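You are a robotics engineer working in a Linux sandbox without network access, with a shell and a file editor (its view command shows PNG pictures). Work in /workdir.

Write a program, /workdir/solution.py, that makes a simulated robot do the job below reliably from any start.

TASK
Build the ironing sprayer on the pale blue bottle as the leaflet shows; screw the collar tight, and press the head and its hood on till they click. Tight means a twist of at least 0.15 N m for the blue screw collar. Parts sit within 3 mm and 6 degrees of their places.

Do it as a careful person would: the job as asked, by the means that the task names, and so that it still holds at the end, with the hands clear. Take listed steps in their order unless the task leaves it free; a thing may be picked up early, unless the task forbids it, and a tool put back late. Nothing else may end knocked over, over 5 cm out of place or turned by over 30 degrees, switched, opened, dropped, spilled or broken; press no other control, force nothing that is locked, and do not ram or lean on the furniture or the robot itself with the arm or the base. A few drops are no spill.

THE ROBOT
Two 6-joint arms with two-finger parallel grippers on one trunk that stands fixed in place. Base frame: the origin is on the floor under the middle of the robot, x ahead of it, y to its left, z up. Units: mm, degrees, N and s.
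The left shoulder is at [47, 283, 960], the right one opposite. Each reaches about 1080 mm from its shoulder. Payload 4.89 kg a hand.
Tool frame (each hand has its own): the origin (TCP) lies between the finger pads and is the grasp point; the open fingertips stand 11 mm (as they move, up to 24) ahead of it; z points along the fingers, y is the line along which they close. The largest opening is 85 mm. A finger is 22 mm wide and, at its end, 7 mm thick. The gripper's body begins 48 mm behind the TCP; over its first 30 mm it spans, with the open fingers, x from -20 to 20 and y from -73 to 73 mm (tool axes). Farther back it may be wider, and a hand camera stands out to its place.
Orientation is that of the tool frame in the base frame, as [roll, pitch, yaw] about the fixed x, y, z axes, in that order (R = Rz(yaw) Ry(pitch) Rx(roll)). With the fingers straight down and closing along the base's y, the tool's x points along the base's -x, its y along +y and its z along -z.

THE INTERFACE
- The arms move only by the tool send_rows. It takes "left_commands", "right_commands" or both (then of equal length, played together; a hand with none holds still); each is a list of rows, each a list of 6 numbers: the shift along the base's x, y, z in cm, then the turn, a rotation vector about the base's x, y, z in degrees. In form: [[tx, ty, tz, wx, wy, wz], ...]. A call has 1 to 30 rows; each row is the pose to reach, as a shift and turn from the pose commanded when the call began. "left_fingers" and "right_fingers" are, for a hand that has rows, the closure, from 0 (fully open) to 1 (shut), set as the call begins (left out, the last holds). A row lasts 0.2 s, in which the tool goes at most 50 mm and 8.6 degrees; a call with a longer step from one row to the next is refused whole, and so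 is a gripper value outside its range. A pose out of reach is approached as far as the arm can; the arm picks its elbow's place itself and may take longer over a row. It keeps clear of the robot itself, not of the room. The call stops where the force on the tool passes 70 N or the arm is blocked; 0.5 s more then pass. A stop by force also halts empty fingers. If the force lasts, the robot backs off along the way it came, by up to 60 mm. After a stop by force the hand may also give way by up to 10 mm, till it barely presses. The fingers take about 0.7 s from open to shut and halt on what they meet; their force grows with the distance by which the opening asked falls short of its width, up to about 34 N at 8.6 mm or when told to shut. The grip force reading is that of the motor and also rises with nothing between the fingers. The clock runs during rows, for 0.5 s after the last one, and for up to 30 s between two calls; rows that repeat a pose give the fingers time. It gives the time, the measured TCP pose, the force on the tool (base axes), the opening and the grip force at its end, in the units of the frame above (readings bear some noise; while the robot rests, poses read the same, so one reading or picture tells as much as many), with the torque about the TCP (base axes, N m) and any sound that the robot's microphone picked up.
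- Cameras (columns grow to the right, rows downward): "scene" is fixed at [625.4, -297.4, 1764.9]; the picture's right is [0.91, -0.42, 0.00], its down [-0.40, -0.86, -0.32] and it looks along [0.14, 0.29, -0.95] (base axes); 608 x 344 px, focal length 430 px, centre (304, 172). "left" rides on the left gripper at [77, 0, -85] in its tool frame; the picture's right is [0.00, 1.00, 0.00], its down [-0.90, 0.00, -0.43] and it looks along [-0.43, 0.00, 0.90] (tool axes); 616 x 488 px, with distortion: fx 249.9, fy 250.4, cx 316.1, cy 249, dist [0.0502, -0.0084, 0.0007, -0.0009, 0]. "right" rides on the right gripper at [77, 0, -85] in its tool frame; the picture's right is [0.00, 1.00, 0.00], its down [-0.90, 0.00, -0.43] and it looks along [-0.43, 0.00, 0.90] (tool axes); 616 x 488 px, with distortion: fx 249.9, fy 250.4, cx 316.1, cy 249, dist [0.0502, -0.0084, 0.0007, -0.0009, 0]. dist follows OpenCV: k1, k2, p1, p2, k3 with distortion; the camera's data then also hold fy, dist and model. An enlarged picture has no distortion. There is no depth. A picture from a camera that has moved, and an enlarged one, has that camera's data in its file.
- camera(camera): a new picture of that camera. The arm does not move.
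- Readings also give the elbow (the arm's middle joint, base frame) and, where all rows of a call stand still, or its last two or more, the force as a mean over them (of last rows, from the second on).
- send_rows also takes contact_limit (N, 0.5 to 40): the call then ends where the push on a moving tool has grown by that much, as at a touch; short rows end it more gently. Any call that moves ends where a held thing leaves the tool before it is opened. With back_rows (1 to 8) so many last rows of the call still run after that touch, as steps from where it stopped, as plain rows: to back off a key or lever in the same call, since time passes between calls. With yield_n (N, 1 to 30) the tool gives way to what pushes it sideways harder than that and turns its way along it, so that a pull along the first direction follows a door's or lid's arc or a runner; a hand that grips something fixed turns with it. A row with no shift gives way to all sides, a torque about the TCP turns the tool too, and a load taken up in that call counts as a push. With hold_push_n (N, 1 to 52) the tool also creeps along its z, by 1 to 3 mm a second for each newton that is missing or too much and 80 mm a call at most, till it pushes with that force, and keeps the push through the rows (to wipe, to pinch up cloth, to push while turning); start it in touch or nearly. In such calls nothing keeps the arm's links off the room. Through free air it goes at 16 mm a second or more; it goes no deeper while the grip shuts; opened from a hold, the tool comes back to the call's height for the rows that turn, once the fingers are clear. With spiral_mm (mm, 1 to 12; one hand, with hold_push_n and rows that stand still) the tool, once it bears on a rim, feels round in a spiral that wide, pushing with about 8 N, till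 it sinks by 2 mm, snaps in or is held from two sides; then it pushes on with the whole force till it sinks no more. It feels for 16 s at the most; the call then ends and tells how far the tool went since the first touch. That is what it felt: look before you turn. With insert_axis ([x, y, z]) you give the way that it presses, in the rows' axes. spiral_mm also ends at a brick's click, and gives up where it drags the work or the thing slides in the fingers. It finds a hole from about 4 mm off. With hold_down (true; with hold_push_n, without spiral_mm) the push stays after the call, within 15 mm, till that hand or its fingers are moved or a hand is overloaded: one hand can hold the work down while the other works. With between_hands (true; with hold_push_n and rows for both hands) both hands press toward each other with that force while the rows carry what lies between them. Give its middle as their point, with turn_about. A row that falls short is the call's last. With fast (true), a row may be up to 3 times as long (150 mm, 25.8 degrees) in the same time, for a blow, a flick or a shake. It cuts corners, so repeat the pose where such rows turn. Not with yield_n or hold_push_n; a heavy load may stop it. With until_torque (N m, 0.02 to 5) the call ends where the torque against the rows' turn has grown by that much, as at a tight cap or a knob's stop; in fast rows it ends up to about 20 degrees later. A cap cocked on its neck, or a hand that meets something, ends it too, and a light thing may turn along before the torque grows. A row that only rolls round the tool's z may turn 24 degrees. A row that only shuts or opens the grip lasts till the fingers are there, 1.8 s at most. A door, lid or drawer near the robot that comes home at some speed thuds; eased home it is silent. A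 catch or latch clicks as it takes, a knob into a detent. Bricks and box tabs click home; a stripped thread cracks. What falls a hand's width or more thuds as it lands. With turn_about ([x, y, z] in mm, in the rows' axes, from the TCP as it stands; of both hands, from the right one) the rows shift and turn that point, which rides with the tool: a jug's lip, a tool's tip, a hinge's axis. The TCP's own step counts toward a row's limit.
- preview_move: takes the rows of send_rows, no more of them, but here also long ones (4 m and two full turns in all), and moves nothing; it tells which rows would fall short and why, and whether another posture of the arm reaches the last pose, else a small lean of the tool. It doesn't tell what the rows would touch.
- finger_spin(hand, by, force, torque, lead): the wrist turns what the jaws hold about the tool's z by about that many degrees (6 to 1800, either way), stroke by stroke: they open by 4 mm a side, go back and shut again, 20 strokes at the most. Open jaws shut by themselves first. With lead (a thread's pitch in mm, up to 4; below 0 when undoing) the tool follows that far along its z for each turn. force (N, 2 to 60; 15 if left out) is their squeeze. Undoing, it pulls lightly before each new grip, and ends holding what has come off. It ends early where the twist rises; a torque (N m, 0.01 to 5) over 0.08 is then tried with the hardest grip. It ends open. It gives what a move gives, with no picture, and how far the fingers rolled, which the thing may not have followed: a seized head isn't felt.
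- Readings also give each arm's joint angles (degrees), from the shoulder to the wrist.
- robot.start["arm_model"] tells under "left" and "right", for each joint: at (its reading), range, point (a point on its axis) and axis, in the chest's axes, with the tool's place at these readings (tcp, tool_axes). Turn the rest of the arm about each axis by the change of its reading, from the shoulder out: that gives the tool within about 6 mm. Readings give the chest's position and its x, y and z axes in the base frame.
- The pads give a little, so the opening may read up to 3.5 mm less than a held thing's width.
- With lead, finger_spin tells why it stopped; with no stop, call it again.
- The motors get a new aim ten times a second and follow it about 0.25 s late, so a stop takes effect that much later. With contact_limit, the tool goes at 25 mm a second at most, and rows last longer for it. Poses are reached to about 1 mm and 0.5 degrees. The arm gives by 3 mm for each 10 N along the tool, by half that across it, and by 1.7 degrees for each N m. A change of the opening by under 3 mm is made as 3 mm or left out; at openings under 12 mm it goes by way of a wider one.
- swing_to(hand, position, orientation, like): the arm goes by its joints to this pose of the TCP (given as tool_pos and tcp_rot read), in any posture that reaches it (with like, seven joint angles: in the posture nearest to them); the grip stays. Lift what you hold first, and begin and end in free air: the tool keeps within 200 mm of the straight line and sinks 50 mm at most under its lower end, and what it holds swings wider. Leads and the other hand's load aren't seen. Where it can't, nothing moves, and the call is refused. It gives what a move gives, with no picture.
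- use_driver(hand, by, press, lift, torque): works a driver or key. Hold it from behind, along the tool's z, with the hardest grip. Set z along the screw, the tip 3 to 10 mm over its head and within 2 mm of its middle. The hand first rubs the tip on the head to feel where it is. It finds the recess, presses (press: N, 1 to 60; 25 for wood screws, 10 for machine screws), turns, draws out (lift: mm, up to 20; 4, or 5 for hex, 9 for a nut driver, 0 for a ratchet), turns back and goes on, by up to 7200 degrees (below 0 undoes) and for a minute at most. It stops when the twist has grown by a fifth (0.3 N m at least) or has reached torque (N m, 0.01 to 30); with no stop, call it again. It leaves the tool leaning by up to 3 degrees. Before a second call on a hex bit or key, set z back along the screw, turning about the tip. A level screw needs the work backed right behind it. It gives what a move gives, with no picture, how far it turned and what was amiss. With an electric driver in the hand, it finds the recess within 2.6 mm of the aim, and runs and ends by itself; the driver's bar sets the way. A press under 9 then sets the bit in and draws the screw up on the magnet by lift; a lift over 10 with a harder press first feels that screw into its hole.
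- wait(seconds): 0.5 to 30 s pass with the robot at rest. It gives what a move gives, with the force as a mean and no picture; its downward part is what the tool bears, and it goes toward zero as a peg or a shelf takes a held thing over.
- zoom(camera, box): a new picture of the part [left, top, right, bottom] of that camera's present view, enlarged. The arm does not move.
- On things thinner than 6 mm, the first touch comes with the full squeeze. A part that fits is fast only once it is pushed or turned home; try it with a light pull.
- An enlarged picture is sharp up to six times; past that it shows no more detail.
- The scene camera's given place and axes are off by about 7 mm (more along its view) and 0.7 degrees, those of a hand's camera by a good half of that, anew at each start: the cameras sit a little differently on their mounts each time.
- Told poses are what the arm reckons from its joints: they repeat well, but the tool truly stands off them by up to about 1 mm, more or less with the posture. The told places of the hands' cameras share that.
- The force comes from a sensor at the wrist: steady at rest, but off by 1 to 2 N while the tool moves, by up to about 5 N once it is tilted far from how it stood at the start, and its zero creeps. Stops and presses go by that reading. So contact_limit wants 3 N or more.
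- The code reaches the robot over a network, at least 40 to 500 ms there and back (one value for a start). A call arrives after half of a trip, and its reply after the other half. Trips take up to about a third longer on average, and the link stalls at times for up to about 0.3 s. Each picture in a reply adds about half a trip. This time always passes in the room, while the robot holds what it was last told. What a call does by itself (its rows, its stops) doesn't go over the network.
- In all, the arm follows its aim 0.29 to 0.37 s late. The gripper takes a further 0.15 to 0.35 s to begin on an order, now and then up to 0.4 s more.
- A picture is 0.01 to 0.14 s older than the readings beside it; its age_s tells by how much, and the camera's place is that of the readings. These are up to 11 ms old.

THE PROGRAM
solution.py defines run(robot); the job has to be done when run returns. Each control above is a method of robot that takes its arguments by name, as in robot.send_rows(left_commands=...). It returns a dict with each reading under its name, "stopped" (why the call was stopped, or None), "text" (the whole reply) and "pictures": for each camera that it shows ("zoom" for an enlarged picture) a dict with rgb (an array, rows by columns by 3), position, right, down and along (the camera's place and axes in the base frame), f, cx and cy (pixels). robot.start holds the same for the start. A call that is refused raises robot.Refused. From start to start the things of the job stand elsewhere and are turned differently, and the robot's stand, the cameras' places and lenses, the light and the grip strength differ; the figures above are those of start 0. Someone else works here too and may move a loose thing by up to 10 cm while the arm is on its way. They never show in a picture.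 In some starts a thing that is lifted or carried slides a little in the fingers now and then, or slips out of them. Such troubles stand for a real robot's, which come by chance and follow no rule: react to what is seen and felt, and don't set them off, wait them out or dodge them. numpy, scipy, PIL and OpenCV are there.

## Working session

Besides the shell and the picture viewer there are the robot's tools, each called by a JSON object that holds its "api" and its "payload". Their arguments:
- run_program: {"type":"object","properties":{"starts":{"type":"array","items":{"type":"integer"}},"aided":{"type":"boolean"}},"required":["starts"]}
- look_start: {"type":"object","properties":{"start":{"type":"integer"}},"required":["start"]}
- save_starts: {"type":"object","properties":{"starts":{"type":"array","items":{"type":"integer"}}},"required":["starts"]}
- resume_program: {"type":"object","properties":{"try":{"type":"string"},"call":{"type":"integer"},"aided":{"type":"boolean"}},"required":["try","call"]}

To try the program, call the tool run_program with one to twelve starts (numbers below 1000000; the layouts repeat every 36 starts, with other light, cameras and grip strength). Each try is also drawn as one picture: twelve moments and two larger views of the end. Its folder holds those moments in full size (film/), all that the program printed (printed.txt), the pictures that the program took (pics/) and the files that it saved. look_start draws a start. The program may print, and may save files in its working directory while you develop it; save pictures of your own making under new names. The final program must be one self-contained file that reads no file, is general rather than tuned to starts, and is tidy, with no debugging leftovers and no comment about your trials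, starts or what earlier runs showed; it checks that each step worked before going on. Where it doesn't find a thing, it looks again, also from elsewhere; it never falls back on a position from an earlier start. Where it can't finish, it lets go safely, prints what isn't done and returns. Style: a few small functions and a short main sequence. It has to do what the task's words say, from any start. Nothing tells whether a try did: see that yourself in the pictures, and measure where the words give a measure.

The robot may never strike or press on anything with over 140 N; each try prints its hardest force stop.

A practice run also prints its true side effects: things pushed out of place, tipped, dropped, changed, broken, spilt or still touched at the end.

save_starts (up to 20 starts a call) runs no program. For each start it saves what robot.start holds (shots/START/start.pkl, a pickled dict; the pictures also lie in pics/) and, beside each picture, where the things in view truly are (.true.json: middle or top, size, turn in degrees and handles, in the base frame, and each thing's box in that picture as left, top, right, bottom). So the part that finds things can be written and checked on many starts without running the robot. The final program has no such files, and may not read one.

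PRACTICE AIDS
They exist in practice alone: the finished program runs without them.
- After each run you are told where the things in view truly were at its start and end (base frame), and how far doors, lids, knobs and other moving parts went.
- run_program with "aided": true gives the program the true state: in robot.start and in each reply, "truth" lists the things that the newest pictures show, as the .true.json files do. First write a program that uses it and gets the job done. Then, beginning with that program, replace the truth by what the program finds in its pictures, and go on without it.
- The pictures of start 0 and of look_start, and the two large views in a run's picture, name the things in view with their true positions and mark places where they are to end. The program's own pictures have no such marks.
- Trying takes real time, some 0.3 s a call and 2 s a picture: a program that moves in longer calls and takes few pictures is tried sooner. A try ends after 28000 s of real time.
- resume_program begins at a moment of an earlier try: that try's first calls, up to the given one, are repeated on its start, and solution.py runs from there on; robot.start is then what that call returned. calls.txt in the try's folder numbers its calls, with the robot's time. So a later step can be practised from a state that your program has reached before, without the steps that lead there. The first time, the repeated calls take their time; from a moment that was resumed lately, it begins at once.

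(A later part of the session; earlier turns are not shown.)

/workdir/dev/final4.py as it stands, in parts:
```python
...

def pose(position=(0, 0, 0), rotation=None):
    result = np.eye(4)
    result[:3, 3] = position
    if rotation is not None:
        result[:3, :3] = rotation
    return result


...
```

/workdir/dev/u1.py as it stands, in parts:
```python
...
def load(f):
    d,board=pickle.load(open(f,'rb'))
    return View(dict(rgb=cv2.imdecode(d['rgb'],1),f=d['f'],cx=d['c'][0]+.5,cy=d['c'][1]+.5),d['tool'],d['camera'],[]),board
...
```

{"api": "run_program", "payload": {"starts": [204,205,206,207,208,209,210,211,212,213]}}

```text
start 204: the program ran to its end; ended at 1508 s after 725 calls; force stops 0; side effects: none; picture: runs/067_start204/film.png
truly, at the start (base frame, mm): black neck seal middle [665.0, 110.0, 774.0], turned -90.0 degrees; white pump barrel middle [632.0, 23.0, 788.0], turned -18.0 degrees; long dip tube middle [665.0, 240.0, 802.0], turned -90.0 degrees; steel valve ball middle [770.0, 120.0, 782.0], turned -90.0 degrees; steel return spring middle [812.0, 83.0, 774.0], turned -15.0 degrees; green pump piston middle [765.0, 149.0, 785.0], turned -145.0 degrees; yellow guide bush middle [665.0, -110.0, 774.0], turned -90.0 degrees; blue trigger middle [775.0, -119.0, 806.0], turned -90.0 degrees; red spray nozzle middle [775.0, -205.0, 784.0], turned -90.0 degrees; blue screw collar middle [708.0, -345.0, 773.0], turned 175.0 degrees; white spray head middle [665.0, -259.0, 789.0], turned -90.0 degrees; blue head hood middle [657.0, -154.0, 773.0], turned -175.0 degrees; pale blue sprayer bottle middle [785.0, 0.0, 824.0], turned -90.0 degrees; sprayer work board middle [740.0, 0.0, 794.0], turned -90.0 degrees
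truly, at the end (base frame, mm): black neck seal middle [785.0, 0.0, 885.0], turned -83.0 degrees; white pump barrel middle [785.0, 1.0, 867.0], turned -10.0 degrees; long dip tube middle [784.0, 1.0, 813.0], turned -99.0 degrees; steel return spring middle [784.0, 1.0, 865.0], turned -15.0 degrees; green pump piston middle [784.0, 1.0, 900.0], turned -153.0 degrees; yellow guide bush middle [785.0, 1.0, 892.0], turned -133.0 degrees; blue trigger middle [785.0, 27.0, 911.0], turned -90.0 degrees; red spray nozzle middle [784.0, 37.0, 930.0], turned -90.0 degrees; blue screw collar middle [785.0, 0.0, 888.0], turned 171.0 degrees; white spray head middle [785.0, 12.0, 926.0], turned -90.0 degrees; blue head hood middle [785.0, -3.0, 934.0], turned -90.0 degrees
truly, parts that move: top left built-in cupboard drawer slides from 0 (shut) to 353 (open) mm: 0 at the start, 0 to 0 on the way, 0 at the end; left built-in cupboard door turns from 0 (shut) to 108 (open) degrees: 0 at the start, 0 to 0 on the way, 0 at the end; right built-in cupboard door turns from 0 (shut) to 108 (open) degrees: 0 at the start, 0 to 0 on the way, 0 at the end
The collar is down and took a twist of 0.30 N m.
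The sprayer is built.

start 205: the program ran to its end; ended at 1316 s after 650 calls; force stops 0; side effects: none; picture: runs/067_start205/film.png
truly, at the start (base frame, mm): black neck seal middle [715.0, 160.0, 774.0], turned -90.0 degrees; white pump barrel middle [639.0, 187.0, 788.0], turned 99.0 degrees; long dip tube middle [715.0, 290.0, 802.0], turned -90.0 degrees; steel return spring middle [803.0, 108.0, 774.0], turned 98.0 degrees; green pump piston middle [773.0, 20.0, 785.0], turned 32.0 degrees; yellow guide bush middle [715.0, -60.0, 774.0], turned -90.0 degrees; blue trigger middle [825.0, -69.0, 806.0], turned -90.0 degrees; red spray nozzle middle [825.0, -155.0, 784.0], turned -90.0 degrees; blue screw collar middle [745.0, -278.0, 773.0], turned -83.0 degrees; white spray head middle [715.0, -209.0, 789.0], turned -90.0 degrees; blue head hood middle [846.0, -284.0, 773.0], turned -77.0 degrees
truly, at the end (base frame, mm): black neck seal middle [836.0, 50.0, 885.0], turned -91.0 degrees; white pump barrel middle [836.0, 50.0, 867.0], turned 97.0 degrees; long dip tube middle [836.0, 50.0, 813.0], turned -103.0 degrees; steel return spring middle [836.0, 50.0, 865.0], turned 143.0 degrees; green pump piston middle [836.0, 51.0, 900.0], turned 29.0 degrees; yellow guide bush middle [836.0, 50.0, 892.0], turned -92.0 degrees; blue trigger middle [836.0, 77.0, 911.0], turned -91.0 degrees; red spray nozzle middle [836.0, 87.0, 930.0], turned -91.0 degrees; blue screw collar middle [835.0, 50.0, 888.0], turned -123.0 degrees; white spray head middle [836.0, 63.0, 926.0], turned -91.0 degrees; blue head hood middle [836.0, 47.0, 934.0], turned -91.0 degrees
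truly, parts that move: top left built-in cupboard drawer slides from 0 (shut) to 353 (open) mm: 0 at the start, 0 to 0 on the way, 0 at the end; left built-in cupboard door turns from 0 (shut) to 108 (open) degrees: 0 at the start, 0 to 0 on the way, 0 at the end
The collar is down and took a twist of 0.30 N m.
The sprayer is built.

start 206: the program ran to its end; ended at 1278 s after 688 calls; force stops 0; side effects: none; picture: runs/067_start206/film.png
truly, at the start (base frame, mm): black neck seal middle [665.0, 260.0, 774.0], turned -90.0 degrees; white pump barrel middle [669.0, 174.0, 788.0], turned -110.0 degrees; long dip tube middle [665.0, 390.0, 802.0], turned -90.0 degrees; steel valve ball middle [770.0, 270.0, 782.0], turned -90.0 degrees; steel return spring middle [770.0, 335.0, 774.0], turned -90.0 degrees; green pump piston middle [708.0, 242.0, 785.0], turned 91.0 degrees; yellow guide bush middle [665.0, 40.0, 774.0], turned -90.0 degrees; blue trigger middle [775.0, 31.0, 806.0], turned -90.0 degrees; red spray nozzle middle [775.0, -55.0, 784.0], turned -90.0 degrees; blue screw collar middle [706.0, -16.0, 773.0], turned -120.0 degrees; white spray head middle [665.0, -109.0, 789.0], turned -90.0 degrees; blue head hood middle [815.0, -177.0, 773.0], turned 87.0 degrees; pale blue sprayer bottle middle [785.0, 150.0, 824.0], turned -90.0 degrees; sprayer work board middle [740.0, 150.0, 794.0], turned -90.0 degrees
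truly, at the end (base frame, mm): black neck seal middle [785.0, 150.0, 885.0], turned -98.0 degrees; white pump barrel middle [785.0, 150.0, 867.0], turned -106.0 degrees; long dip tube middle [785.0, 150.0, 813.0], turned -104.0 degrees; steel valve ball middle [785.0, 150.0, 854.0], turned -101.0 degrees; steel return spring middle [785.0, 151.0, 865.0], turned -102.0 degrees; green pump piston middle [785.0, 150.0, 900.0], turned 85.0 degrees; yellow guide bush middle [785.0, 150.0, 892.0], turned -103.0 degrees; blue trigger middle [785.0, 176.0, 912.0], turned -91.0 degrees; red spray nozzle middle [785.0, 186.0, 932.0], turned -91.0 degrees; blue screw collar middle [785.0, 150.0, 888.0], turned -138.0 degrees; white spray head middle [785.0, 161.0, 927.0], turned -91.0 degrees; blue head hood middle [785.0, 146.0, 934.0], turned -91.0 degrees
truly, parts that move: top left built-in cupboard drawer slides from 0 (shut) to 353 (open) mm: 0 at the start, 0 to 0 on the way, 0 at the end; left built-in cupboard door turns from 0 (shut) to 108 (open) degrees: 0 at the start, 0 to 0 on the way, 0 at the end
The collar is down and took a twist of 0.32 N m.
The sprayer is built.

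start 207: the program ran to its end; ended at 1180 s after 643 calls; force stops 0; side effects: none; picture: runs/067_start207/film.png
truly, at the start (base frame, mm): black neck seal middle [665.0, 110.0, 774.0], turned -90.0 degrees; white pump barrel middle [612.0, -86.0, 788.0], turned -168.0 degrees; long dip tube middle [665.0, 240.0, 802.0], turned -90.0 degrees; steel return spring middle [726.0, 63.0, 774.0], turned -43.0 degrees; green pump piston middle [713.0, 152.0, 785.0], turned -81.0 degrees; yellow guide bush middle [665.0, -110.0, 774.0], turned -90.0 degrees; blue trigger middle [775.0, -119.0, 806.0], turned -90.0 degrees; red spray nozzle middle [775.0, -205.0, 784.0], turned -90.0 degrees; blue screw collar middle [711.0, -262.0, 773.0], turned 1.0 degrees; white spray head middle [665.0, -259.0, 789.0], turned -90.0 degrees; blue head hood middle [732.0, -380.0, 773.0], turned 119.0 degrees
truly, at the end (base frame, mm): black neck seal middle [785.0, 0.0, 885.0], turned -91.0 degrees; white pump barrel middle [785.0, 0.0, 867.0], turned -178.0 degrees; long dip tube middle [785.0, 0.0, 813.0], turned -93.0 degrees; steel return spring middle [785.0, 0.0, 865.0], turned -27.0 degrees; green pump piston middle [785.0, 1.0, 900.0], turned -87.0 degrees; yellow guide bush middle [785.0, 0.0, 892.0], turned -96.0 degrees; blue trigger middle [786.0, 27.0, 911.0], turned -91.0 degrees; red spray nozzle middle [786.0, 37.0, 931.0], turned -91.0 degrees; blue screw collar middle [785.0, 0.0, 888.0], turned -133.0 degrees; white spray head middle [785.0, 12.0, 927.0], turned -91.0 degrees; blue head hood middle [785.0, -3.0, 934.0], turned -91.0 degrees
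truly, parts that move: top left built-in cupboard drawer slides from 0 (shut) to 353 (open) mm: 0 at the start, 0 to 0 on the way, 0 at the end; left built-in cupboard door turns from 0 (shut) to 108 (open) degrees: 0 at the start, 0 to 0 on the way, 0 at the end; right built-in cupboard door turns from 0 (shut) to 108 (open) degrees: 0 at the start, 0 to 0 on the way, 0 at the end
The collar is down and took a twist of 0.32 N m.
The sprayer is built.

start 208: the program ran to its end; ended at 1473 s after 681 calls; force stops 0; side effects: none; picture: runs/067_start208/film.png
truly, at the start (base frame, mm): black neck seal middle [715.0, 210.0, 774.0], turned -90.0 degrees; white pump barrel middle [658.0, 94.0, 788.0], turned 164.0 degrees; long dip tube middle [715.0, 340.0, 802.0], turned -90.0 degrees; steel valve ball middle [820.0, 220.0, 782.0], turned -90.0 degrees; steel return spring middle [828.0, 171.0, 774.0], turned 155.0 degrees; green pump piston middle [847.0, 242.0, 785.0], turned -132.0 degrees; yellow guide bush middle [715.0, -10.0, 774.0], turned -90.0 degrees; blue trigger middle [825.0, -19.0, 806.0], turned -90.0 degrees; red spray nozzle middle [825.0, -105.0, 784.0], turned -90.0 degrees; blue screw collar middle [773.0, -174.0, 773.0], turned -161.0 degrees; white spray head middle [715.0, -159.0, 789.0], turned -90.0 degrees; blue head hood middle [754.0, -66.0, 773.0], turned -55.0 degrees; pale blue sprayer bottle middle [835.0, 100.0, 824.0], turned -90.0 degrees; sprayer work board middle [790.0, 100.0, 794.0], turned -90.0 degrees
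truly, at the end (base frame, mm): black neck seal middle [835.0, 100.0, 885.0], turned -96.0 degrees; white pump barrel middle [835.0, 100.0, 867.0], turned 164.0 degrees; long dip tube middle [835.0, 100.0, 813.0], turned -108.0 degrees; steel return spring middle [835.0, 101.0, 865.0], turned -144.0 degrees; green pump piston middle [835.0, 101.0, 900.0], turned -138.0 degrees; yellow guide bush middle [835.0, 100.0, 892.0], turned -104.0 degrees; blue trigger middle [835.0, 127.0, 911.0], turned -90.0 degrees; red spray nozzle middle [834.0, 137.0, 930.0], turned -90.0 degrees; blue screw collar middle [835.0, 100.0, 888.0], turned 103.0 degrees; white spray head middle [835.0, 113.0, 926.0], turned -90.0 degrees; blue head hood middle [835.0, 97.0, 934.0], turned -90.0 degrees
truly, parts that move: top left built-in cupboard drawer slides from 0 (shut) to 353 (open) mm: 0 at the start, 0 to 0 on the way, 0 at the end; left built-in cupboard door turns from 0 (shut) to 108 (open) degrees: 0 at the start, 0 to 0 on the way, 0 at the end
The collar is down and took a twist of 0.31 N m.
The sprayer is built.

start 209: the program ran to its end; ended at 1558 s after 786 calls; force stops 0; side effects: none; picture: runs/067_start209/film.png
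truly, at the start (base frame, mm): black neck seal middle [815.0, 110.0, 774.0], turned -90.0 degrees; white pump barrel middle [752.0, -138.0, 788.0], turned 77.0 degrees; long dip tube middle [815.0, 240.0, 802.0], turned -90.0 degrees; steel return spring middle [901.0, -53.0, 774.0], turned -150.0 degrees; green pump piston middle [864.0, 36.0, 785.0], turned 79.0 degrees; yellow guide bush middle [815.0, -110.0, 774.0], turned -90.0 degrees; blue trigger middle [925.0, -119.0, 806.0], turned -90.0 degrees; red spray nozzle middle [925.0, -205.0, 784.0], turned -90.0 degrees; blue screw collar middle [815.0, -180.0, 773.0], turned -90.0 degrees; white spray head middle [815.0, -259.0, 789.0], turned -90.0 degrees; blue head hood middle [881.0, -218.0, 773.0], turned 96.0 degrees
truly, at the end (base frame, mm): black neck seal middle [935.0, 0.0, 885.0], turned -83.0 degrees; white pump barrel middle [936.0, 0.0, 867.0], turned 73.0 degrees; long dip tube middle [936.0, 0.0, 813.0], turned -99.0 degrees; green pump piston middle [935.0, 0.0, 900.0], turned 132.0 degrees; yellow guide bush middle [935.0, 0.0, 892.0], turned -93.0 degrees; blue trigger middle [936.0, 26.0, 911.0], turned -91.0 degrees; red spray nozzle middle [936.0, 36.0, 931.0], turned -91.0 degrees; blue screw collar middle [935.0, 0.0, 888.0], turned -124.0 degrees; white spray head middle [935.0, 12.0, 927.0], turned -91.0 degrees; blue head hood middle [935.0, -4.0, 934.0], turned -91.0 degrees
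truly, parts that move: top left built-in cupboard drawer slides from 0 (shut) to 353 (open) mm: 0 at the start, 0 to 0 on the way, 0 at the end; left built-in cupboard door turns from 0 (shut) to 108 (open) degrees: 0 at the start, 0 to 0 on the way, 0 at the end
Trouble: the part is not in the fingers as it should be
The collar is down and took a twist of 0.33 N m.
The sprayer is built.

start 210: the program ran to its end; ended at 1448 s after 683 calls; force stops 0; side effects: none; picture: runs/067_start210/film.png
truly, at the start (base frame, mm): black neck seal middle [715.0, 260.0, 774.0], turned -90.0 degrees; white pump barrel middle [679.0, 90.0, 788.0], turned 50.0 degrees; long dip tube middle [715.0, 390.0, 802.0], turned -90.0 degrees; steel valve ball middle [820.0, 270.0, 782.0], turned -90.0 degrees; steel return spring middle [757.0, 250.0, 774.0], turned -76.0 degrees; green pump piston middle [820.0, 400.0, 785.0], turned -90.0 degrees; yellow guide bush middle [715.0, 40.0, 774.0], turned -90.0 degrees; blue trigger middle [825.0, 31.0, 806.0], turned -90.0 degrees; red spray nozzle middle [825.0, -55.0, 784.0], turned -90.0 degrees; blue screw collar middle [771.0, -190.0, 773.0], turned -26.0 degrees; white spray head middle [715.0, -109.0, 789.0], turned -90.0 degrees; blue head hood middle [838.0, -160.0, 773.0], turned 14.0 degrees; pale blue sprayer bottle middle [835.0, 150.0, 824.0], turned -90.0 degrees
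truly, at the end (base frame, mm): black neck seal middle [834.0, 150.0, 885.0], turned -91.0 degrees; white pump barrel middle [834.0, 150.0, 867.0], turned 41.0 degrees; long dip tube middle [834.0, 151.0, 813.0], turned -116.0 degrees; steel return spring middle [834.0, 150.0, 865.0], turned -74.0 degrees; green pump piston middle [834.0, 151.0, 900.0], turned -77.0 degrees; yellow guide bush middle [834.0, 150.0, 892.0], turned -101.0 degrees; blue trigger middle [835.0, 176.0, 911.0], turned -91.0 degrees; red spray nozzle middle [834.0, 186.0, 930.0], turned -91.0 degrees; blue screw collar middle [835.0, 150.0, 888.0], turned -33.0 degrees; white spray head middle [834.0, 162.0, 927.0], turned -91.0 degrees; blue head hood middle [834.0, 146.0, 934.0], turned -91.0 degrees
truly, parts that move: top left built-in cupboard drawer slides from 0 (shut) to 353 (open) mm: 0 at the start, 0 to 0 on the way, 0 at the end; left built-in cupboard door turns from 0 (shut) to 108 (open) degrees: 0 at the start, 0 to 0 on the way, 0 at the end
The collar is down and took a twist of 0.34 N m.
The sprayer is built.

start 211: the program ran to its end; ended at 1220 s after 655 calls; force stops 0; side effects: none; picture: runs/067_start211/film.png
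truly, at the start (base frame, mm): black neck seal middle [715.0, 110.0, 774.0], turned -90.0 degrees; white pump barrel middle [715.0, 175.0, 788.0], turned -90.0 degrees; long dip tube middle [715.0, 240.0, 802.0], turned -90.0 degrees; steel return spring middle [770.0, -30.0, 774.0], turned 55.0 degrees; green pump piston middle [791.0, 151.0, 785.0], turned 61.0 degrees; yellow guide bush middle [715.0, -110.0, 774.0], turned -90.0 degrees; blue trigger middle [825.0, -119.0, 806.0], turned -90.0 degrees; red spray nozzle middle [825.0, -205.0, 784.0], turned -90.0 degrees; blue screw collar middle [829.0, -361.0, 773.0], turned -72.0 degrees; white spray head middle [715.0, -259.0, 789.0], turned -90.0 degrees; blue head hood middle [769.0, -315.0, 773.0], turned 174.0 degrees
truly, at the end (base frame, mm): black neck seal middle [835.0, 0.0, 885.0], turned 71.0 degrees; white pump barrel middle [835.0, 0.0, 867.0], turned -37.0 degrees; long dip tube middle [835.0, 0.0, 813.0], turned -103.0 degrees; steel return spring middle [835.0, 0.0, 865.0], turned 65.0 degrees; green pump piston middle [835.0, 1.0, 900.0], turned 56.0 degrees; yellow guide bush middle [835.0, 0.0, 892.0], turned -97.0 degrees; blue trigger middle [836.0, 26.0, 911.0], turned -91.0 degrees; red spray nozzle middle [836.0, 37.0, 930.0], turned -91.0 degrees; blue screw collar middle [835.0, 0.0, 888.0], turned -99.0 degrees; white spray head middle [835.0, 12.0, 927.0], turned -91.0 degrees; blue head hood middle [835.0, -3.0, 934.0], turned -91.0 degrees
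truly, parts that move: top left built-in cupboard drawer slides from 0 (shut) to 353 (open) mm: 0 at the start, 0 to 0 on the way, 0 at the end; left built-in cupboard door turns from 0 (shut) to 108 (open) degrees: 0 at the start, 0 to 0 on the way, 0 at the end
The collar is down and took a twist of 0.31 N m.
Trouble: the hood is not where it was seen
The sprayer is built.

start 212: the program ran to its end; ended at 1304 s after 662 calls; force stops 0; side effects: none; picture: runs/067_start212/film.png
truly, at the start (base frame, mm): black neck seal middle [715.0, 210.0, 774.0], turned -90.0 degrees; white pump barrel middle [646.0, 148.0, 788.0], turned 157.0 degrees; long dip tube middle [715.0, 340.0, 802.0], turned -90.0 degrees; steel valve ball middle [820.0, 220.0, 782.0], turned -90.0 degrees; steel return spring middle [728.0, 56.0, 774.0], turned 31.0 degrees; green pump piston middle [753.0, 158.0, 785.0], turned -81.0 degrees; yellow guide bush middle [715.0, -10.0, 774.0], turned -90.0 degrees; blue trigger middle [825.0, -19.0, 806.0], turned -90.0 degrees; red spray nozzle middle [825.0, -105.0, 784.0], turned -90.0 degrees; blue screw collar middle [747.0, -76.0, 773.0], turned 122.0 degrees; white spray head middle [715.0, -159.0, 789.0], turned -90.0 degrees; blue head hood middle [714.0, -253.0, 773.0], turned -32.0 degrees; pale blue sprayer bottle middle [835.0, 100.0, 824.0], turned -90.0 degrees; sprayer work board middle [790.0, 100.0, 794.0], turned -90.0 degrees
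truly, at the end (base frame, mm): black neck seal middle [835.0, 101.0, 885.0], turned -92.0 degrees; white pump barrel middle [835.0, 100.0, 867.0], turned -149.0 degrees; long dip tube middle [835.0, 100.0, 813.0], turned -105.0 degrees; steel valve ball middle [835.0, 100.0, 854.0], turned -101.0 degrees; steel return spring middle [835.0, 100.0, 865.0], turned 23.0 degrees; green pump piston middle [835.0, 101.0, 900.0], turned -85.0 degrees; yellow guide bush middle [835.0, 100.0, 892.0], turned -102.0 degrees; blue trigger middle [835.0, 126.0, 912.0], turned -91.0 degrees; red spray nozzle middle [836.0, 136.0, 932.0], turned -91.0 degrees; blue screw collar middle [835.0, 100.0, 888.0], turned 104.0 degrees; white spray head middle [835.0, 111.0, 927.0], turned -91.0 degrees; blue head hood middle [835.0, 96.0, 934.0], turned -91.0 degrees
truly, parts that move: top left built-in cupboard drawer slides from 0 (shut) to 353 (open) mm: 0 at the start, 0 to 0 on the way, 0 at the end; left built-in cupboard door turns from 0 (shut) to 108 (open) degrees: 0 at the start, 0 to 0 on the way, 0 at the end; right built-in cupboard door turns from 0 (shut) to 108 (open) degrees: 0 at the start, 0 to 0 on the way, 0 at the end
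Trouble: the barrel is not where it was seen
The collar is down and took a twist of 0.31 N m.
The sprayer is built.

start 213: the program ran to its end; ended at 1221 s after 709 calls; force stops 0; side effects: none; picture: runs/067_start213/film.png
truly, at the start (base frame, mm): black neck seal middle [665.0, 160.0, 774.0], turned -90.0 degrees; white pump barrel middle [611.0, 163.0, 788.0], turned -169.0 degrees; long dip tube middle [665.0, 290.0, 802.0], turned -90.0 degrees; steel valve ball middle [770.0, 170.0, 782.0], turned -90.0 degrees; steel return spring middle [795.0, 105.0, 774.0], turned -25.0 degrees; green pump piston middle [706.0, 163.0, 785.0], turned 70.0 degrees; yellow guide bush middle [665.0, -60.0, 774.0], turned -90.0 degrees; blue trigger middle [775.0, -69.0, 806.0], turned -90.0 degrees; red spray nozzle middle [775.0, -155.0, 784.0], turned -90.0 degrees; blue screw collar middle [683.0, -119.0, 773.0], turned -88.0 degrees; white spray head middle [665.0, -209.0, 789.0], turned -90.0 degrees; blue head hood middle [746.0, -208.0, 773.0], turned -73.0 degrees; pale blue sprayer bottle middle [785.0, 50.0, 824.0], turned -90.0 degrees; sprayer work board middle [740.0, 50.0, 794.0], turned -90.0 degrees
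truly, at the end (base frame, mm): black neck seal middle [785.0, 50.0, 885.0], turned -102.0 degrees; white pump barrel middle [785.0, 50.0, 867.0], turned -170.0 degrees; long dip tube middle [785.0, 50.0, 813.0], turned -109.0 degrees; steel return spring middle [785.0, 50.0, 865.0], turned 27.0 degrees; green pump piston middle [785.0, 51.0, 900.0], turned 61.0 degrees; yellow guide bush middle [785.0, 50.0, 892.0], turned -110.0 degrees; blue trigger middle [786.0, 77.0, 912.0], turned -91.0 degrees; red spray nozzle middle [786.0, 87.0, 931.0], turned -91.0 degrees; blue screw collar middle [785.0, 50.0, 888.0], turned -109.0 degrees; white spray head middle [786.0, 62.0, 927.0], turned -91.0 degrees; blue head hood middle [786.0, 47.0, 934.0], turned -91.0 degrees
truly, parts that move: top left built-in cupboard drawer slides from 0 (shut) to 353 (open) mm: 0 at the start, 0 to 0 on the way, 0 at the end; left built-in cupboard door turns from 0 (shut) to 108 (open) degrees: 0 at the start, 0 to 0 on the way, 0 at the end
The collar is down and took a twist of 0.27 N m.
The sprayer is built.
```

```bash
cd /workdir; cat lg.sh; ls runs/067_start209 | head; ls runs/067_start209/pics | wc -l; ls runs/067_start209/pics | head -5; head -c 1500 runs/067_start209/calls.txt; for s in 204 205 206 207 208 209 210 211 212 213; do echo $s $(grep -ci thud runs/067_start$s/calls.txt) $(grep -ci 'snap\|click' runs/067_start$s/calls.txt); done
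```

```text
#!/bin/sh
# compact log: keeps only the best of consecutive fits by the same caller
python - "$@" <<'P'
import sys,re
cur=""; lines=open(f'/workdir/runs/{sys.argv[1]}/log.txt').read().split('\n'); out=[]
a=sys.argv[2] if len(sys.argv)>2 else None; z=sys.argv[3] if len(sys.argv)>3 else None; on=a is None; last=None
for l in lines:
    if not on and re.search(a,l): on=True
    elif on and z and re.search(z,l): out.append(l); break
    if not on: continue
    m=re.match(r'  f\d+_\w+ (\w+ c\d+):.* s=([\d.]+)',l)
    if m and last and last[0]==m[1]:
        if float(m[2])>last[1]: out[-1]=l+' +'; last=(m[1],float(m[2]))
        continue
    last=(m[1],float(m[2])) if m else None
    if l.startswith('  survey'):
        p=l.split(); l=' '.join(['  sv']+p[1:3]+[x for x in re.findall(r'[\w]+:[\d.]+x\d+(?:\[[^]]*\])?',l) if cur[-4:] in x.split(':')[0] or x.split(':')[0] in cur])
    if l.startswith('== '): cur=re.sub(r' c\d+.*','',l)
    out.append(re.sub(r' +',' ',l).replace('[ ','[')[:170])
print('\n'.join(out))
P
calls.txt
film
film.png
pics
printed.txt
solution.py
386
000_left.json
000_left.png
000_right.json
000_right.png
000_scene.json
1 2.4 s send_rows
2 2.5 s zoom
3 5.2 s send_rows
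4 5.3 s zoom
5 8.9 s send_rows
6 12.1 s send_rows
7 12.1 s zoom
8 14.7 s send_rows
9 14.7 s zoom
10 17.3 s send_rows
11 17.4 s zoom
12 21.5 s send_rows
13 21.6 s zoom
14 23.5 s send_rows
15 23.5 s zoom
16 25.4 s send_rows
17 25.5 s zoom
18 50.9 s send_rows
19 52.7 s send_rows
20 56.9 s send_rows
21 57.0 s zoom
22 59.5 s send_rows
23 59.5 s zoom
24 62.1 s send_rows
25 62.2 s zoom
26 66.3 s send_rows
27 66.3 s zoom
28 68.3 s send_rows
29 68.4 s zoom
30 70.3 s send_rows
31 70.3 s zoom
32 83.5 s send_rows
33 85.2 s send_rows
34 89.0 s send_rows
35 89.1 s zoom
36 93.7 s send_rows
37 97.5 s send_rows
38 97.6 s zoom
39 102.2 s send_rows
40 106.0 s send_rows
41 106.1 s zoom
42 108.9 s send_rows
43 114.1 s send_rows
44 116.1 s send_rows
45 116.1 s zoom
46 118.0 s send_rows
47 119.2 s send_rows
48 122.4 s send_rows
49 123.6 s send_rows
50 125.2 s send_rows
51 127.0 s send_rows
52 129.5 s send_rows
53 130.7 s send_rows
54 134.9 s send_rows
55 135.0 s zoom
56 135.3 s zoom
57 135.5 s zoom
58 137.5 s send_rows
59 138.7 s send_rows
60 140.0 s send_rows
61 141.6 s send_rows
62 143.4 s send_rows
63 143.5 s zoom
64 143.7 s zoom
65 149.3 s send_rows
66 151.9 s send_rows
67 155.3 s send_rows
68 155.3 s zoom
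69 158.5 s send_rows
70 163.7 s send_rows
71 165.5 s send_rows
72 165.6 s zoom
73 167.4 s send_rows
74 168.6 s send_rows
75 169.7 s send_rows
76 170.9 s send_rows
77 174.1 s send_rows
78 175.3 s send_rows
79 176.5 s send_rows
80 177.7 s send_ro204 0 0
205 0 0
206 0 0
207 0 0
208 0 0
209 0 0
210 0 0
211 0 0
212 0 0
213 0 0
```

View /workdir/runs/067_start209/film.png

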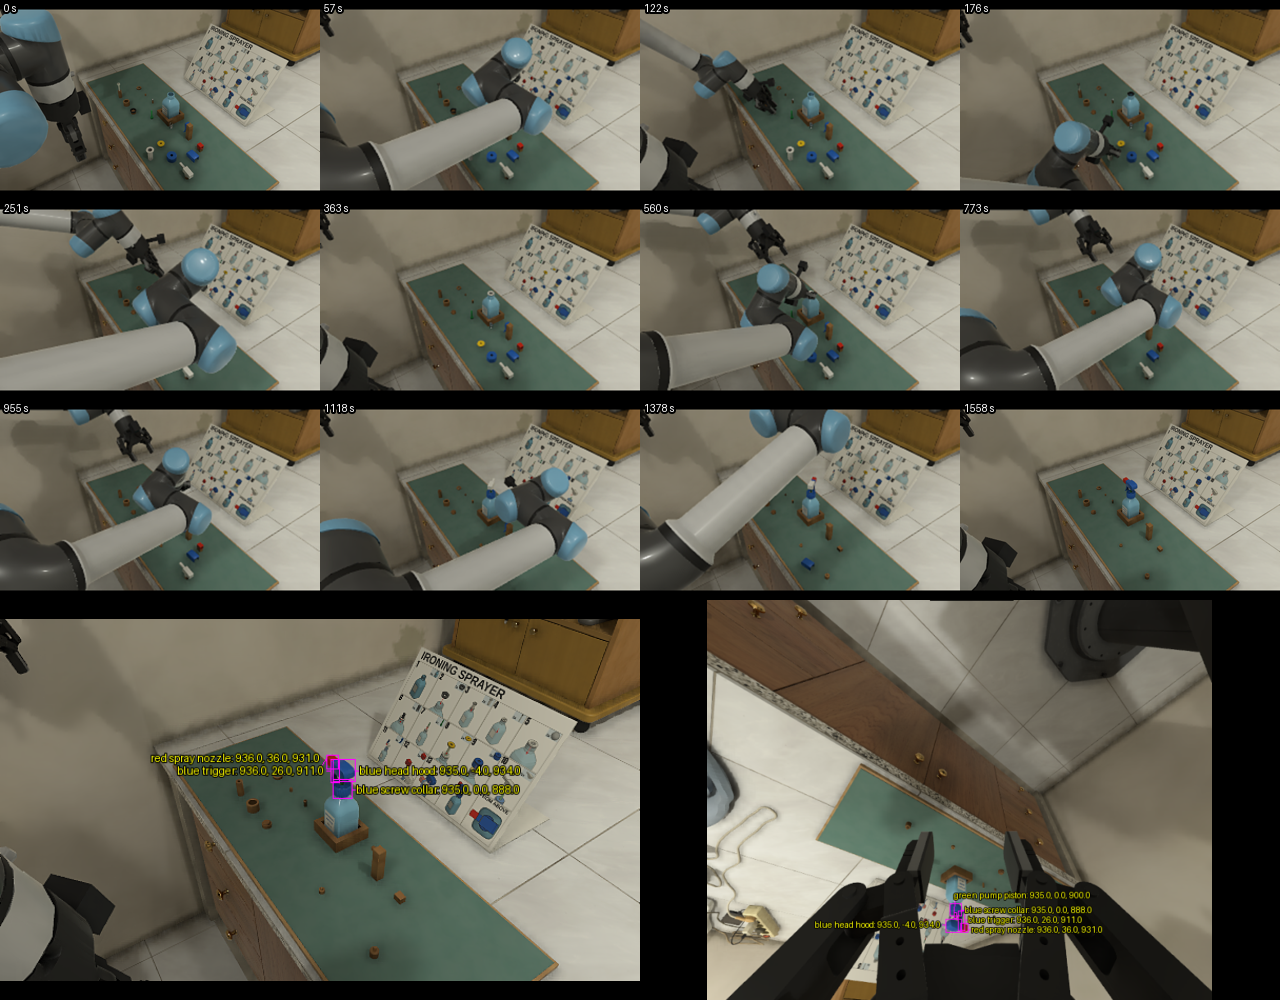

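```bash
cd /workdir; cat > dev/z1.py <<'EOF'
import json,glob,numpy as np,cv2
B={204:(785,0),205:(835,50),206:(785,150),207:(785,0),208:(835,100),209:(935,0),210:(835,150),211:(835,0),212:(835,100),213:(785,50)}
cols=[]
for s,b in B.items():
    ims=[]
    for f in sorted(glob.glob(f'runs/067_start{s}/pics/*zoom*.json')):
        j=json.load(open(f)); p=np.array(j['position'])
        if np.hypot(*(p[:2]-b))<12 and 1030<p[2]<1075:
            im=cv2.imread(f[:-5]+'.png'); h,w=im.shape[:2]
            im=cv2.resize(im[h//2-150:h//2+150,w//2-150:w//2+150],(150,150))
            cv2.putText(im,f'{s} {f.split("/")[-1][:3]}',(2,12),0,0.45,(0,0,255),1); ims.append(im)
    print(s,len(ims))
    ims=(ims+[np.zeros((150,150,3),'u1')]*3)[:3]
    cols.append(np.vstack(ims))
cv2.imwrite('pics/z1.png',np.hstack(cols))
EOF
python dev/z1.py; cat runs/067_start209/printed.txt; ls runs/067_start209/pics | grep json | tr '\n' ' ' | head -c 3000
```

```text
204 7
205 7
206 8
207 7
208 6
209 9
210 7
211 8
212 7
213 9
Trouble: the part is not in the fingers as it should be
The collar is down and took a twist of 0.33 N m.
The sprayer is built.
000_left.json 000_right.json 000_scene.json 002_zoom.json 005_zoom.json 009_zoom.json 011_zoom.json 014_zoom.json 016_zoom.json 019_zoom.json 021_zoom.json 027_zoom.json 029_zoom.json 032_zoom.json 034_zoom.json 037_zoom.json 039_zoom.json 045_zoom.json 049_zoom.json 053_zoom.json 058_zoom.json 070_zoom.json 071_zoom.json 072_zoom.json 079_zoom.json 080_zoom.json 085_zoom.json 090_zoom.json 107_zoom.json 108_zoom.json 109_zoom.json 118_zoom.json 119_zoom.json 124_zoom.json 129_zoom.json 145_zoom.json 146_zoom.json 147_zoom.json 160_zoom.json 164_zoom.json 168_zoom.json 181_zoom.json 182_zoom.json 183_zoom.json 195_zoom.json 199_zoom.json 201_zoom.json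 202_zoom.json 204_zoom.json 205_zoom.json 218_zoom.json 221_zoom.json 223_zoom.json 224_zoom.json 227_zoom.json 228_zoom.json 233_zoom.json 248_zoom.json 250_zoom.json 251_zoom.json 253_zoom.json 254_zoom.json 258_zoom.json 274_zoom.json 276_zoom.json 277_zoom.json 279_zoom.json 280_zoom.json 283_zoom.json 300_zoom.json 301_zoom.json 302_zoom.json 313_zoom.json 318_zoom.json 322_zoom.json 335_zoom.json 336_zoom.json 337_zoom.json 345_zoom.json 346_zoom.json 350_zoom.json 355_zoom.json 369_zoom.json 370_zoom.json 371_zoom.json 380_zoom.json 381_zoom.json 385_zoom.json 389_zoom.json 402_zoom.json 403_zoom.json 404_zoom.json 410_zoom.json 411_zoom.json 417_zoom.json 435_zoom.json 455_zoom.json 475_zoom.json 491_zoom.json 518_zoom.json 542_zoom.json 543_zoom.json 546_zoom.json 549_zoom.json 564_zoom.json 565_zoom.json 566_zoom.json 576_zoom.json 581_zoom.json 582_zoom.json 600_zoom.json 601_zoom.json 606_zoom.json 618_zoom.json 619_zoom.json 620_zoom.json 621_zoom.json 623_zoom.json 624_zoom.json 625_zoom.json 626_zoom.json 627_zoom.json 632_zoom.json 633_zoom.json 634_zoom.json 635_zoom.json 636_zoom.json 638_zoom.json 639_zoom.json 640_zoom.json 641_zoom.json 642_zoom.json 644_zoom.json 645_zoom.json 646_zoom.json 647_zoom.json 648_zoom.json 655_zoom.json 659_zoom.json 660_zoom.json 665_zoom.json 679_zoom.json 680_zoom.json 681_zoom.json 682_zoom.json 685_zoom.json 686_zoom.json 687_zoom.json 688_zoom.json 689_zoom.json 694_zoom.json 696_zoom.json 697_zoom.json 698_zoom.json 699_zoom.json 704_zoom.json 705_zoom.json 706_zoom.json 707_zoom.json 708_zoom.json 710_zoom.json 711_zoom.json 712_zoom.json 713_zoom.json 714_zoom.json 720_zoom.json 722_zoom.json 723_zoom.json 725_zoom.json 726_zoom.json 730_zoom.json 746_zoom.json 748_zoom.json 749_zoom.json 751_zoom.json 752_zoom.json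 756_zoom.json 757_zoom.json 762_zoom.json 775_zoom.json 776_zoom.json 777_zoom.json 778_zoom.json 780_zoom.json 781_zoom.json 782_zoom.json 783_zoom.json 799_zoom.json 800_zoom.json 817_zoom.json 818_zoom.json 838_zoom.json 839_zoom.json 
```

View /workdir/pics/z1.png

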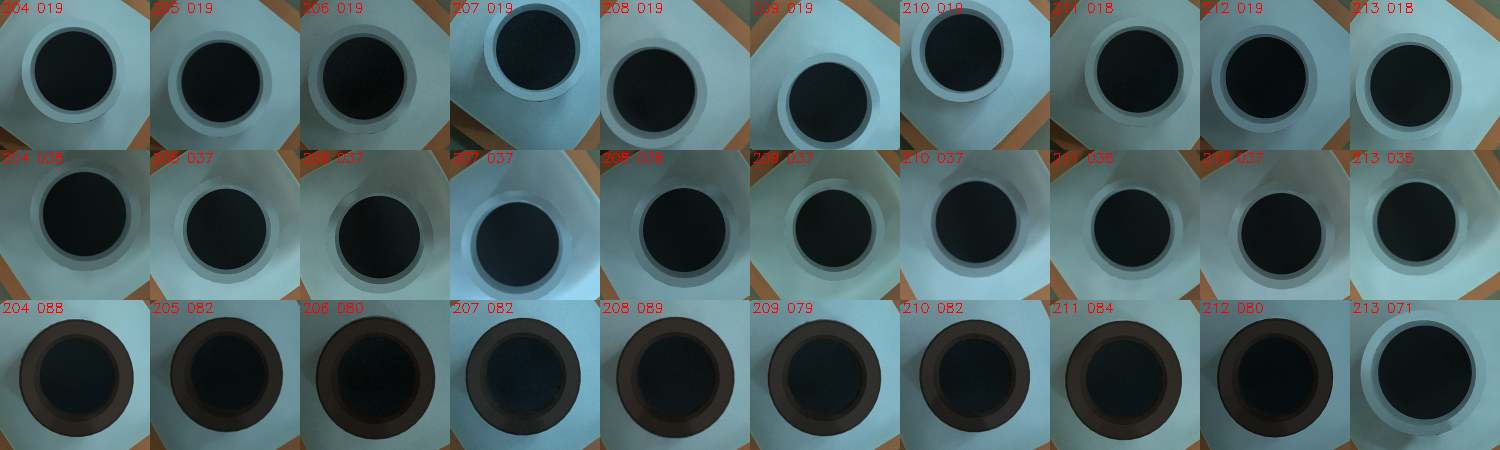

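```bash
cd /workdir; cat > dev/z1.py <<'EOF'
import json,glob,numpy as np,cv2
B={204:(785,0),205:(835,50),206:(785,150),207:(785,0),208:(835,100),209:(935,0),210:(835,150),211:(835,0),212:(835,100),213:(785,50)}
cols=[]
for s,b in B.items():
    ims=[]
    for f in sorted(glob.glob(f'runs/067_start{s}/pics/*zoom*.json')):
        j=json.load(open(f)); p=np.array(j['position'])
        if np.hypot(*(p[:2]-b))<8 and abs(p[2]-1052)<3 and int(f.split('/')[-1][:3])>125:
            im=cv2.imread(f[:-5]+'.png'); h,w=im.shape[:2]
            im=cv2.resize(im[h//2-130:h//2+130,w//2-130:w//2+130],(150,150))
            cv2.putText(im,f'{s} {f.split("/")[-1][:3]}',(2,12),0,0.45,(0,0,255),1); ims.append(im)
    print(s,len(ims))
    ims=(ims+[np.zeros((150,150,3),'u1')]*4)[:4]
    cols.append(np.vstack(ims))
cv2.imwrite('pics/z1.png',np.hstack(cols))
# 209 around the collar
ims=[]
for n in (380,381,385,389,402,403,404,410,411,417,435,455,475,491,518,542,543,546):
    im=cv2.resize(cv2.imread(f'runs/067_start209/pics/{n}_zoom.png'),(246,195)); cv2.putText(im,str(n),(2,14),0,0.5,(0,0,255),1); ims.append(im)
a=np.vstack([np.hstack(ims[i:i+6]) for i in (0,6,12)])
ims=[]
for n in (164,168,181,182,183,195,199,201,202,204,205,218,221,223,224,227,228,233,248,250,251,253,254,258,274,276,277,279,280,283):
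    im=cv2.resize(cv2.imread(f'runs/067_start209/pics/{n}_zoom.png'),(246,195)); cv2.putText(im,str(n),(2,14),0,0.5,(0,0,255),1); ims.append(im)
cv2.imwrite('pics/z2.png',np.vstack([np.hstack(ims[i:i+6]) for i in range(0,30,6)]))
EOF
python dev/z1.py
```

```text
204 0
205 0
206 0
207 3
208 1
209 0
210 0
211 2
212 3
213 3
```

View /workdir/pics/z1.png

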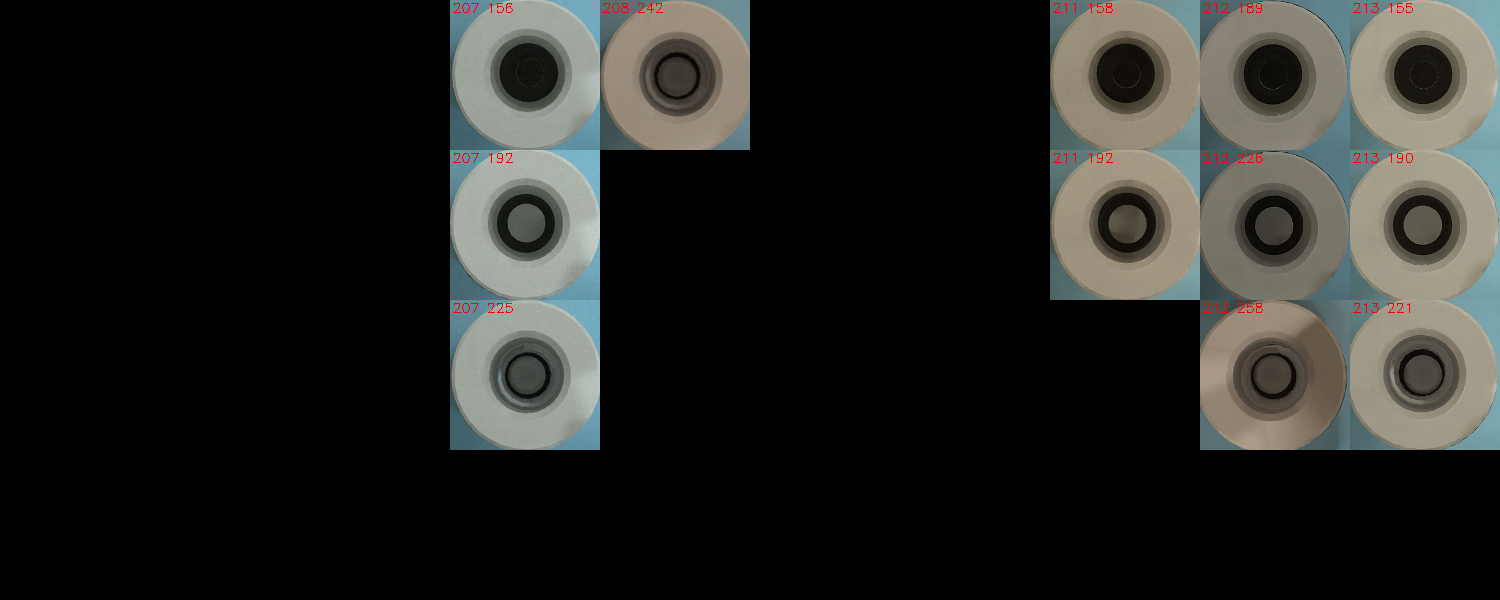

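View /workdir/pics/z2.png

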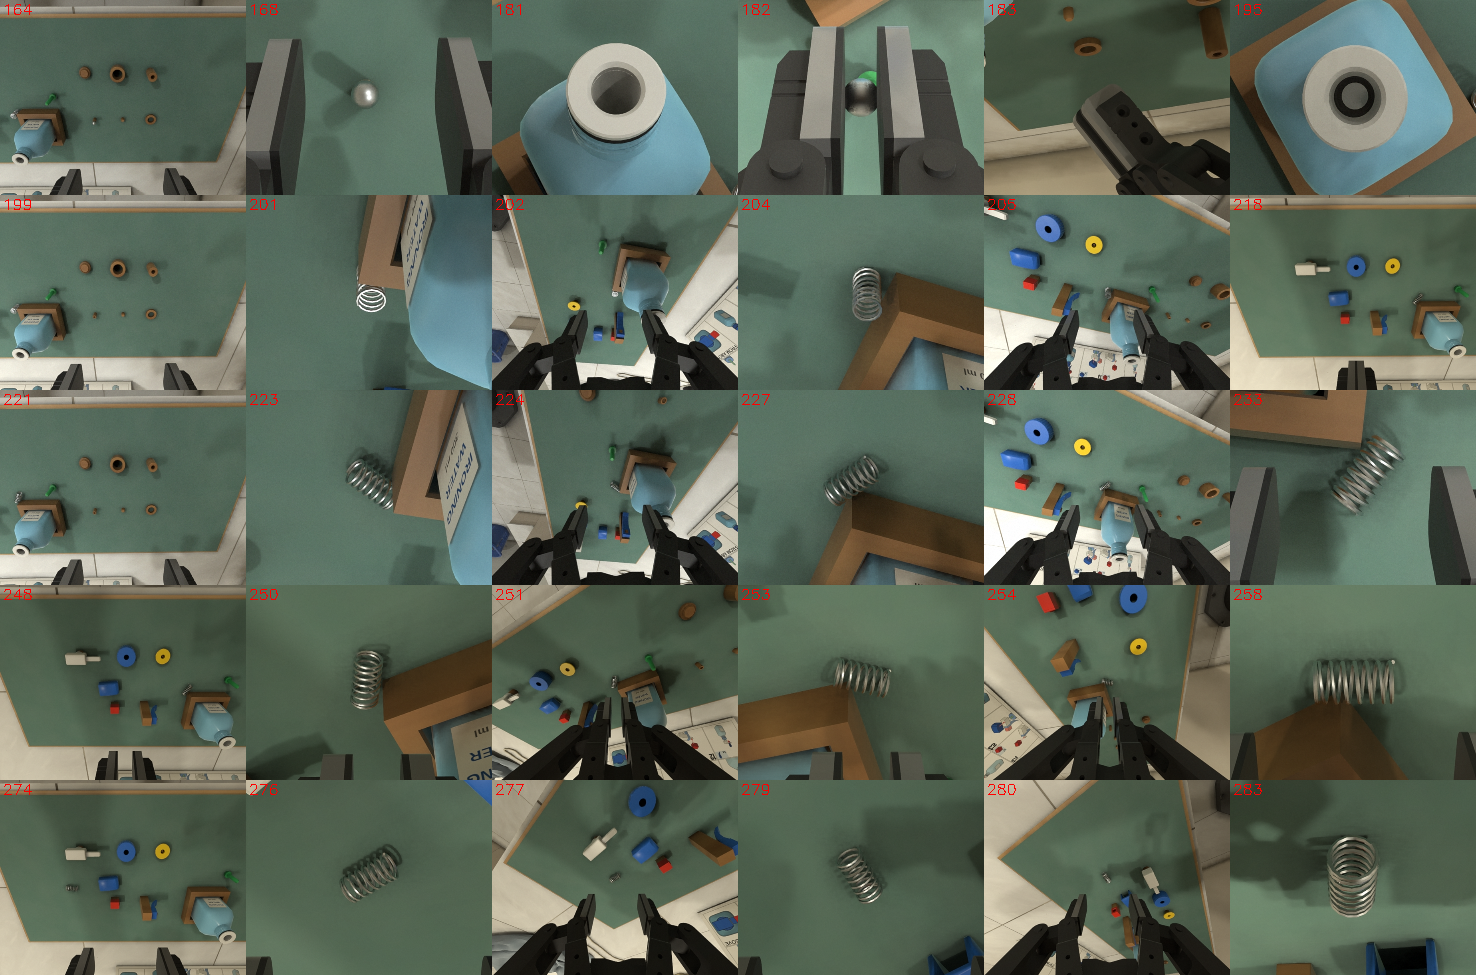

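```bash
cd /workdir; sed -i 's/np.hypot(\*(p\[:2\]-b))<8 and abs(p\[2\]-1052)<3 and int(f.split(.\/.)\[-1\]\[:3\])>125/np.hypot(*(p[:2]-b))<45 and abs(p[2]-1052)<14 and 140<int(f.split("\/")[-1][:3])<330/' dev/z1.py; sed -i 's/\*4)\[:4\]/*5)[:5]/' dev/z1.py; python dev/z1.py
```

```text
204 5
205 5
206 5
207 5
208 5
209 3
210 5
211 5
212 5
213 3
```

View /workdir/pics/z1.png

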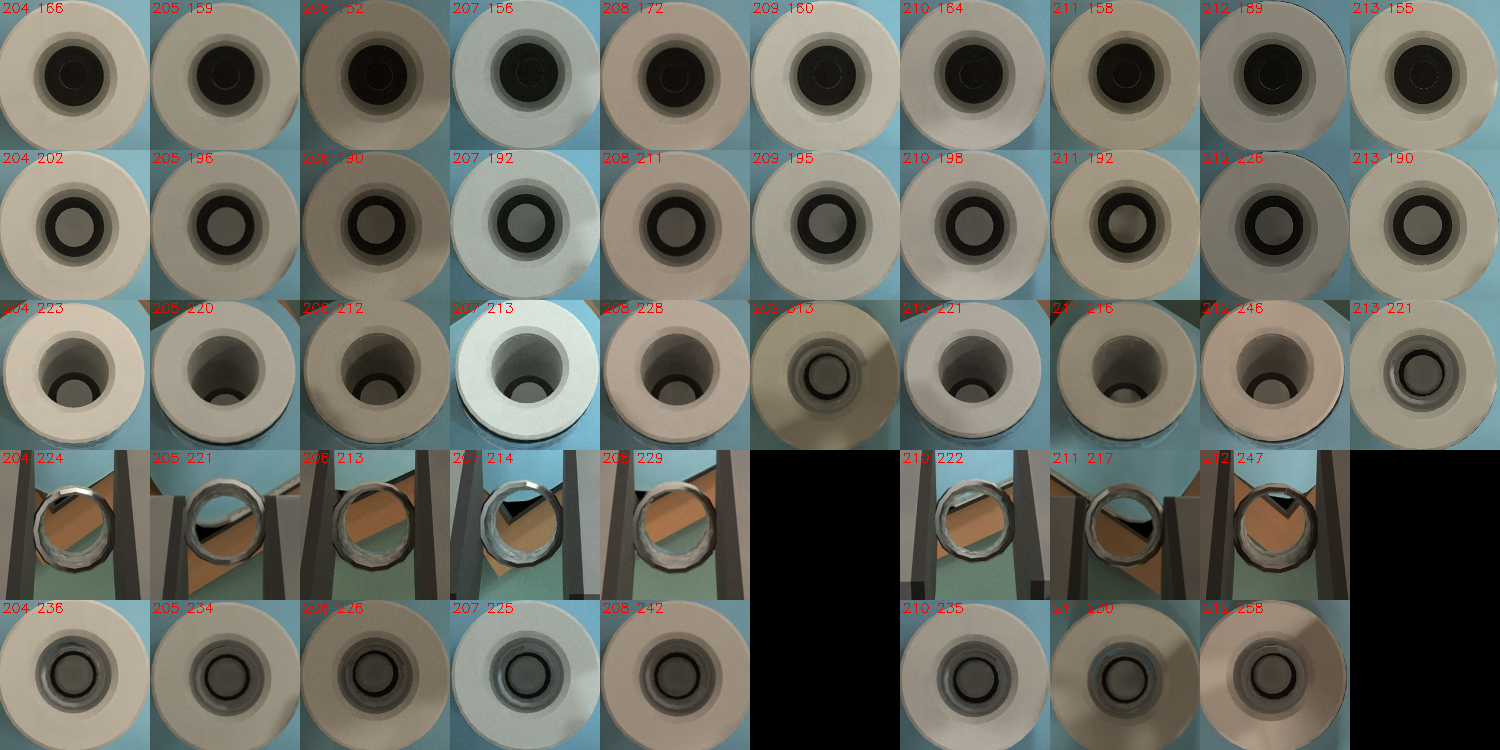

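```bash
cd /workdir; cmp solution.py runs/067_start213/solution.py && echo same; grep -n 'open(\|imwrite\|truth\|pickle\|savez\|debug\|TODO' solution.py; grep -n 'print(\|#' solution.py; wc -l solution.py
```

```text
same
22:# ---------------------------------------------------------------- poses
86:# ---------------------------------------------------------------- shapes
205:GLEAM = Marks(ring(3.3, 7.1))  # Seen from above, the ball mirrors the mat outside this ring and the ceiling inside it.
226:# ---------------------------------------------------------------- seeing
379:# ---------------------------------------------------------------- the arms
582:# ---------------------------------------------------------------- the parts and their board
588:TIGHT = 0.15  # N m
590:# Hues as log(red / green) and log(blue / green), taken against the mat's own.
608:# The bottle in its pocket, and the holders of the parts.
767:# ---------------------------------------------------------------- finding things
1006:# ---------------------------------------------------------------- picking up
1252:# ---------------------------------------------------------------- the round parts
1369:    print(f"The collar is down and took a twist of {twist:.2f} N m.")
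1379:# ---------------------------------------------------------------- the head and its parts
1586:# ---------------------------------------------------------------- the job
1614:        print("Trouble:", trouble)
1639:    print("Not done: " + "; ".join(step.name for step in left_over) if left_over else "The sprayer is built.")
1639 solution.py
```

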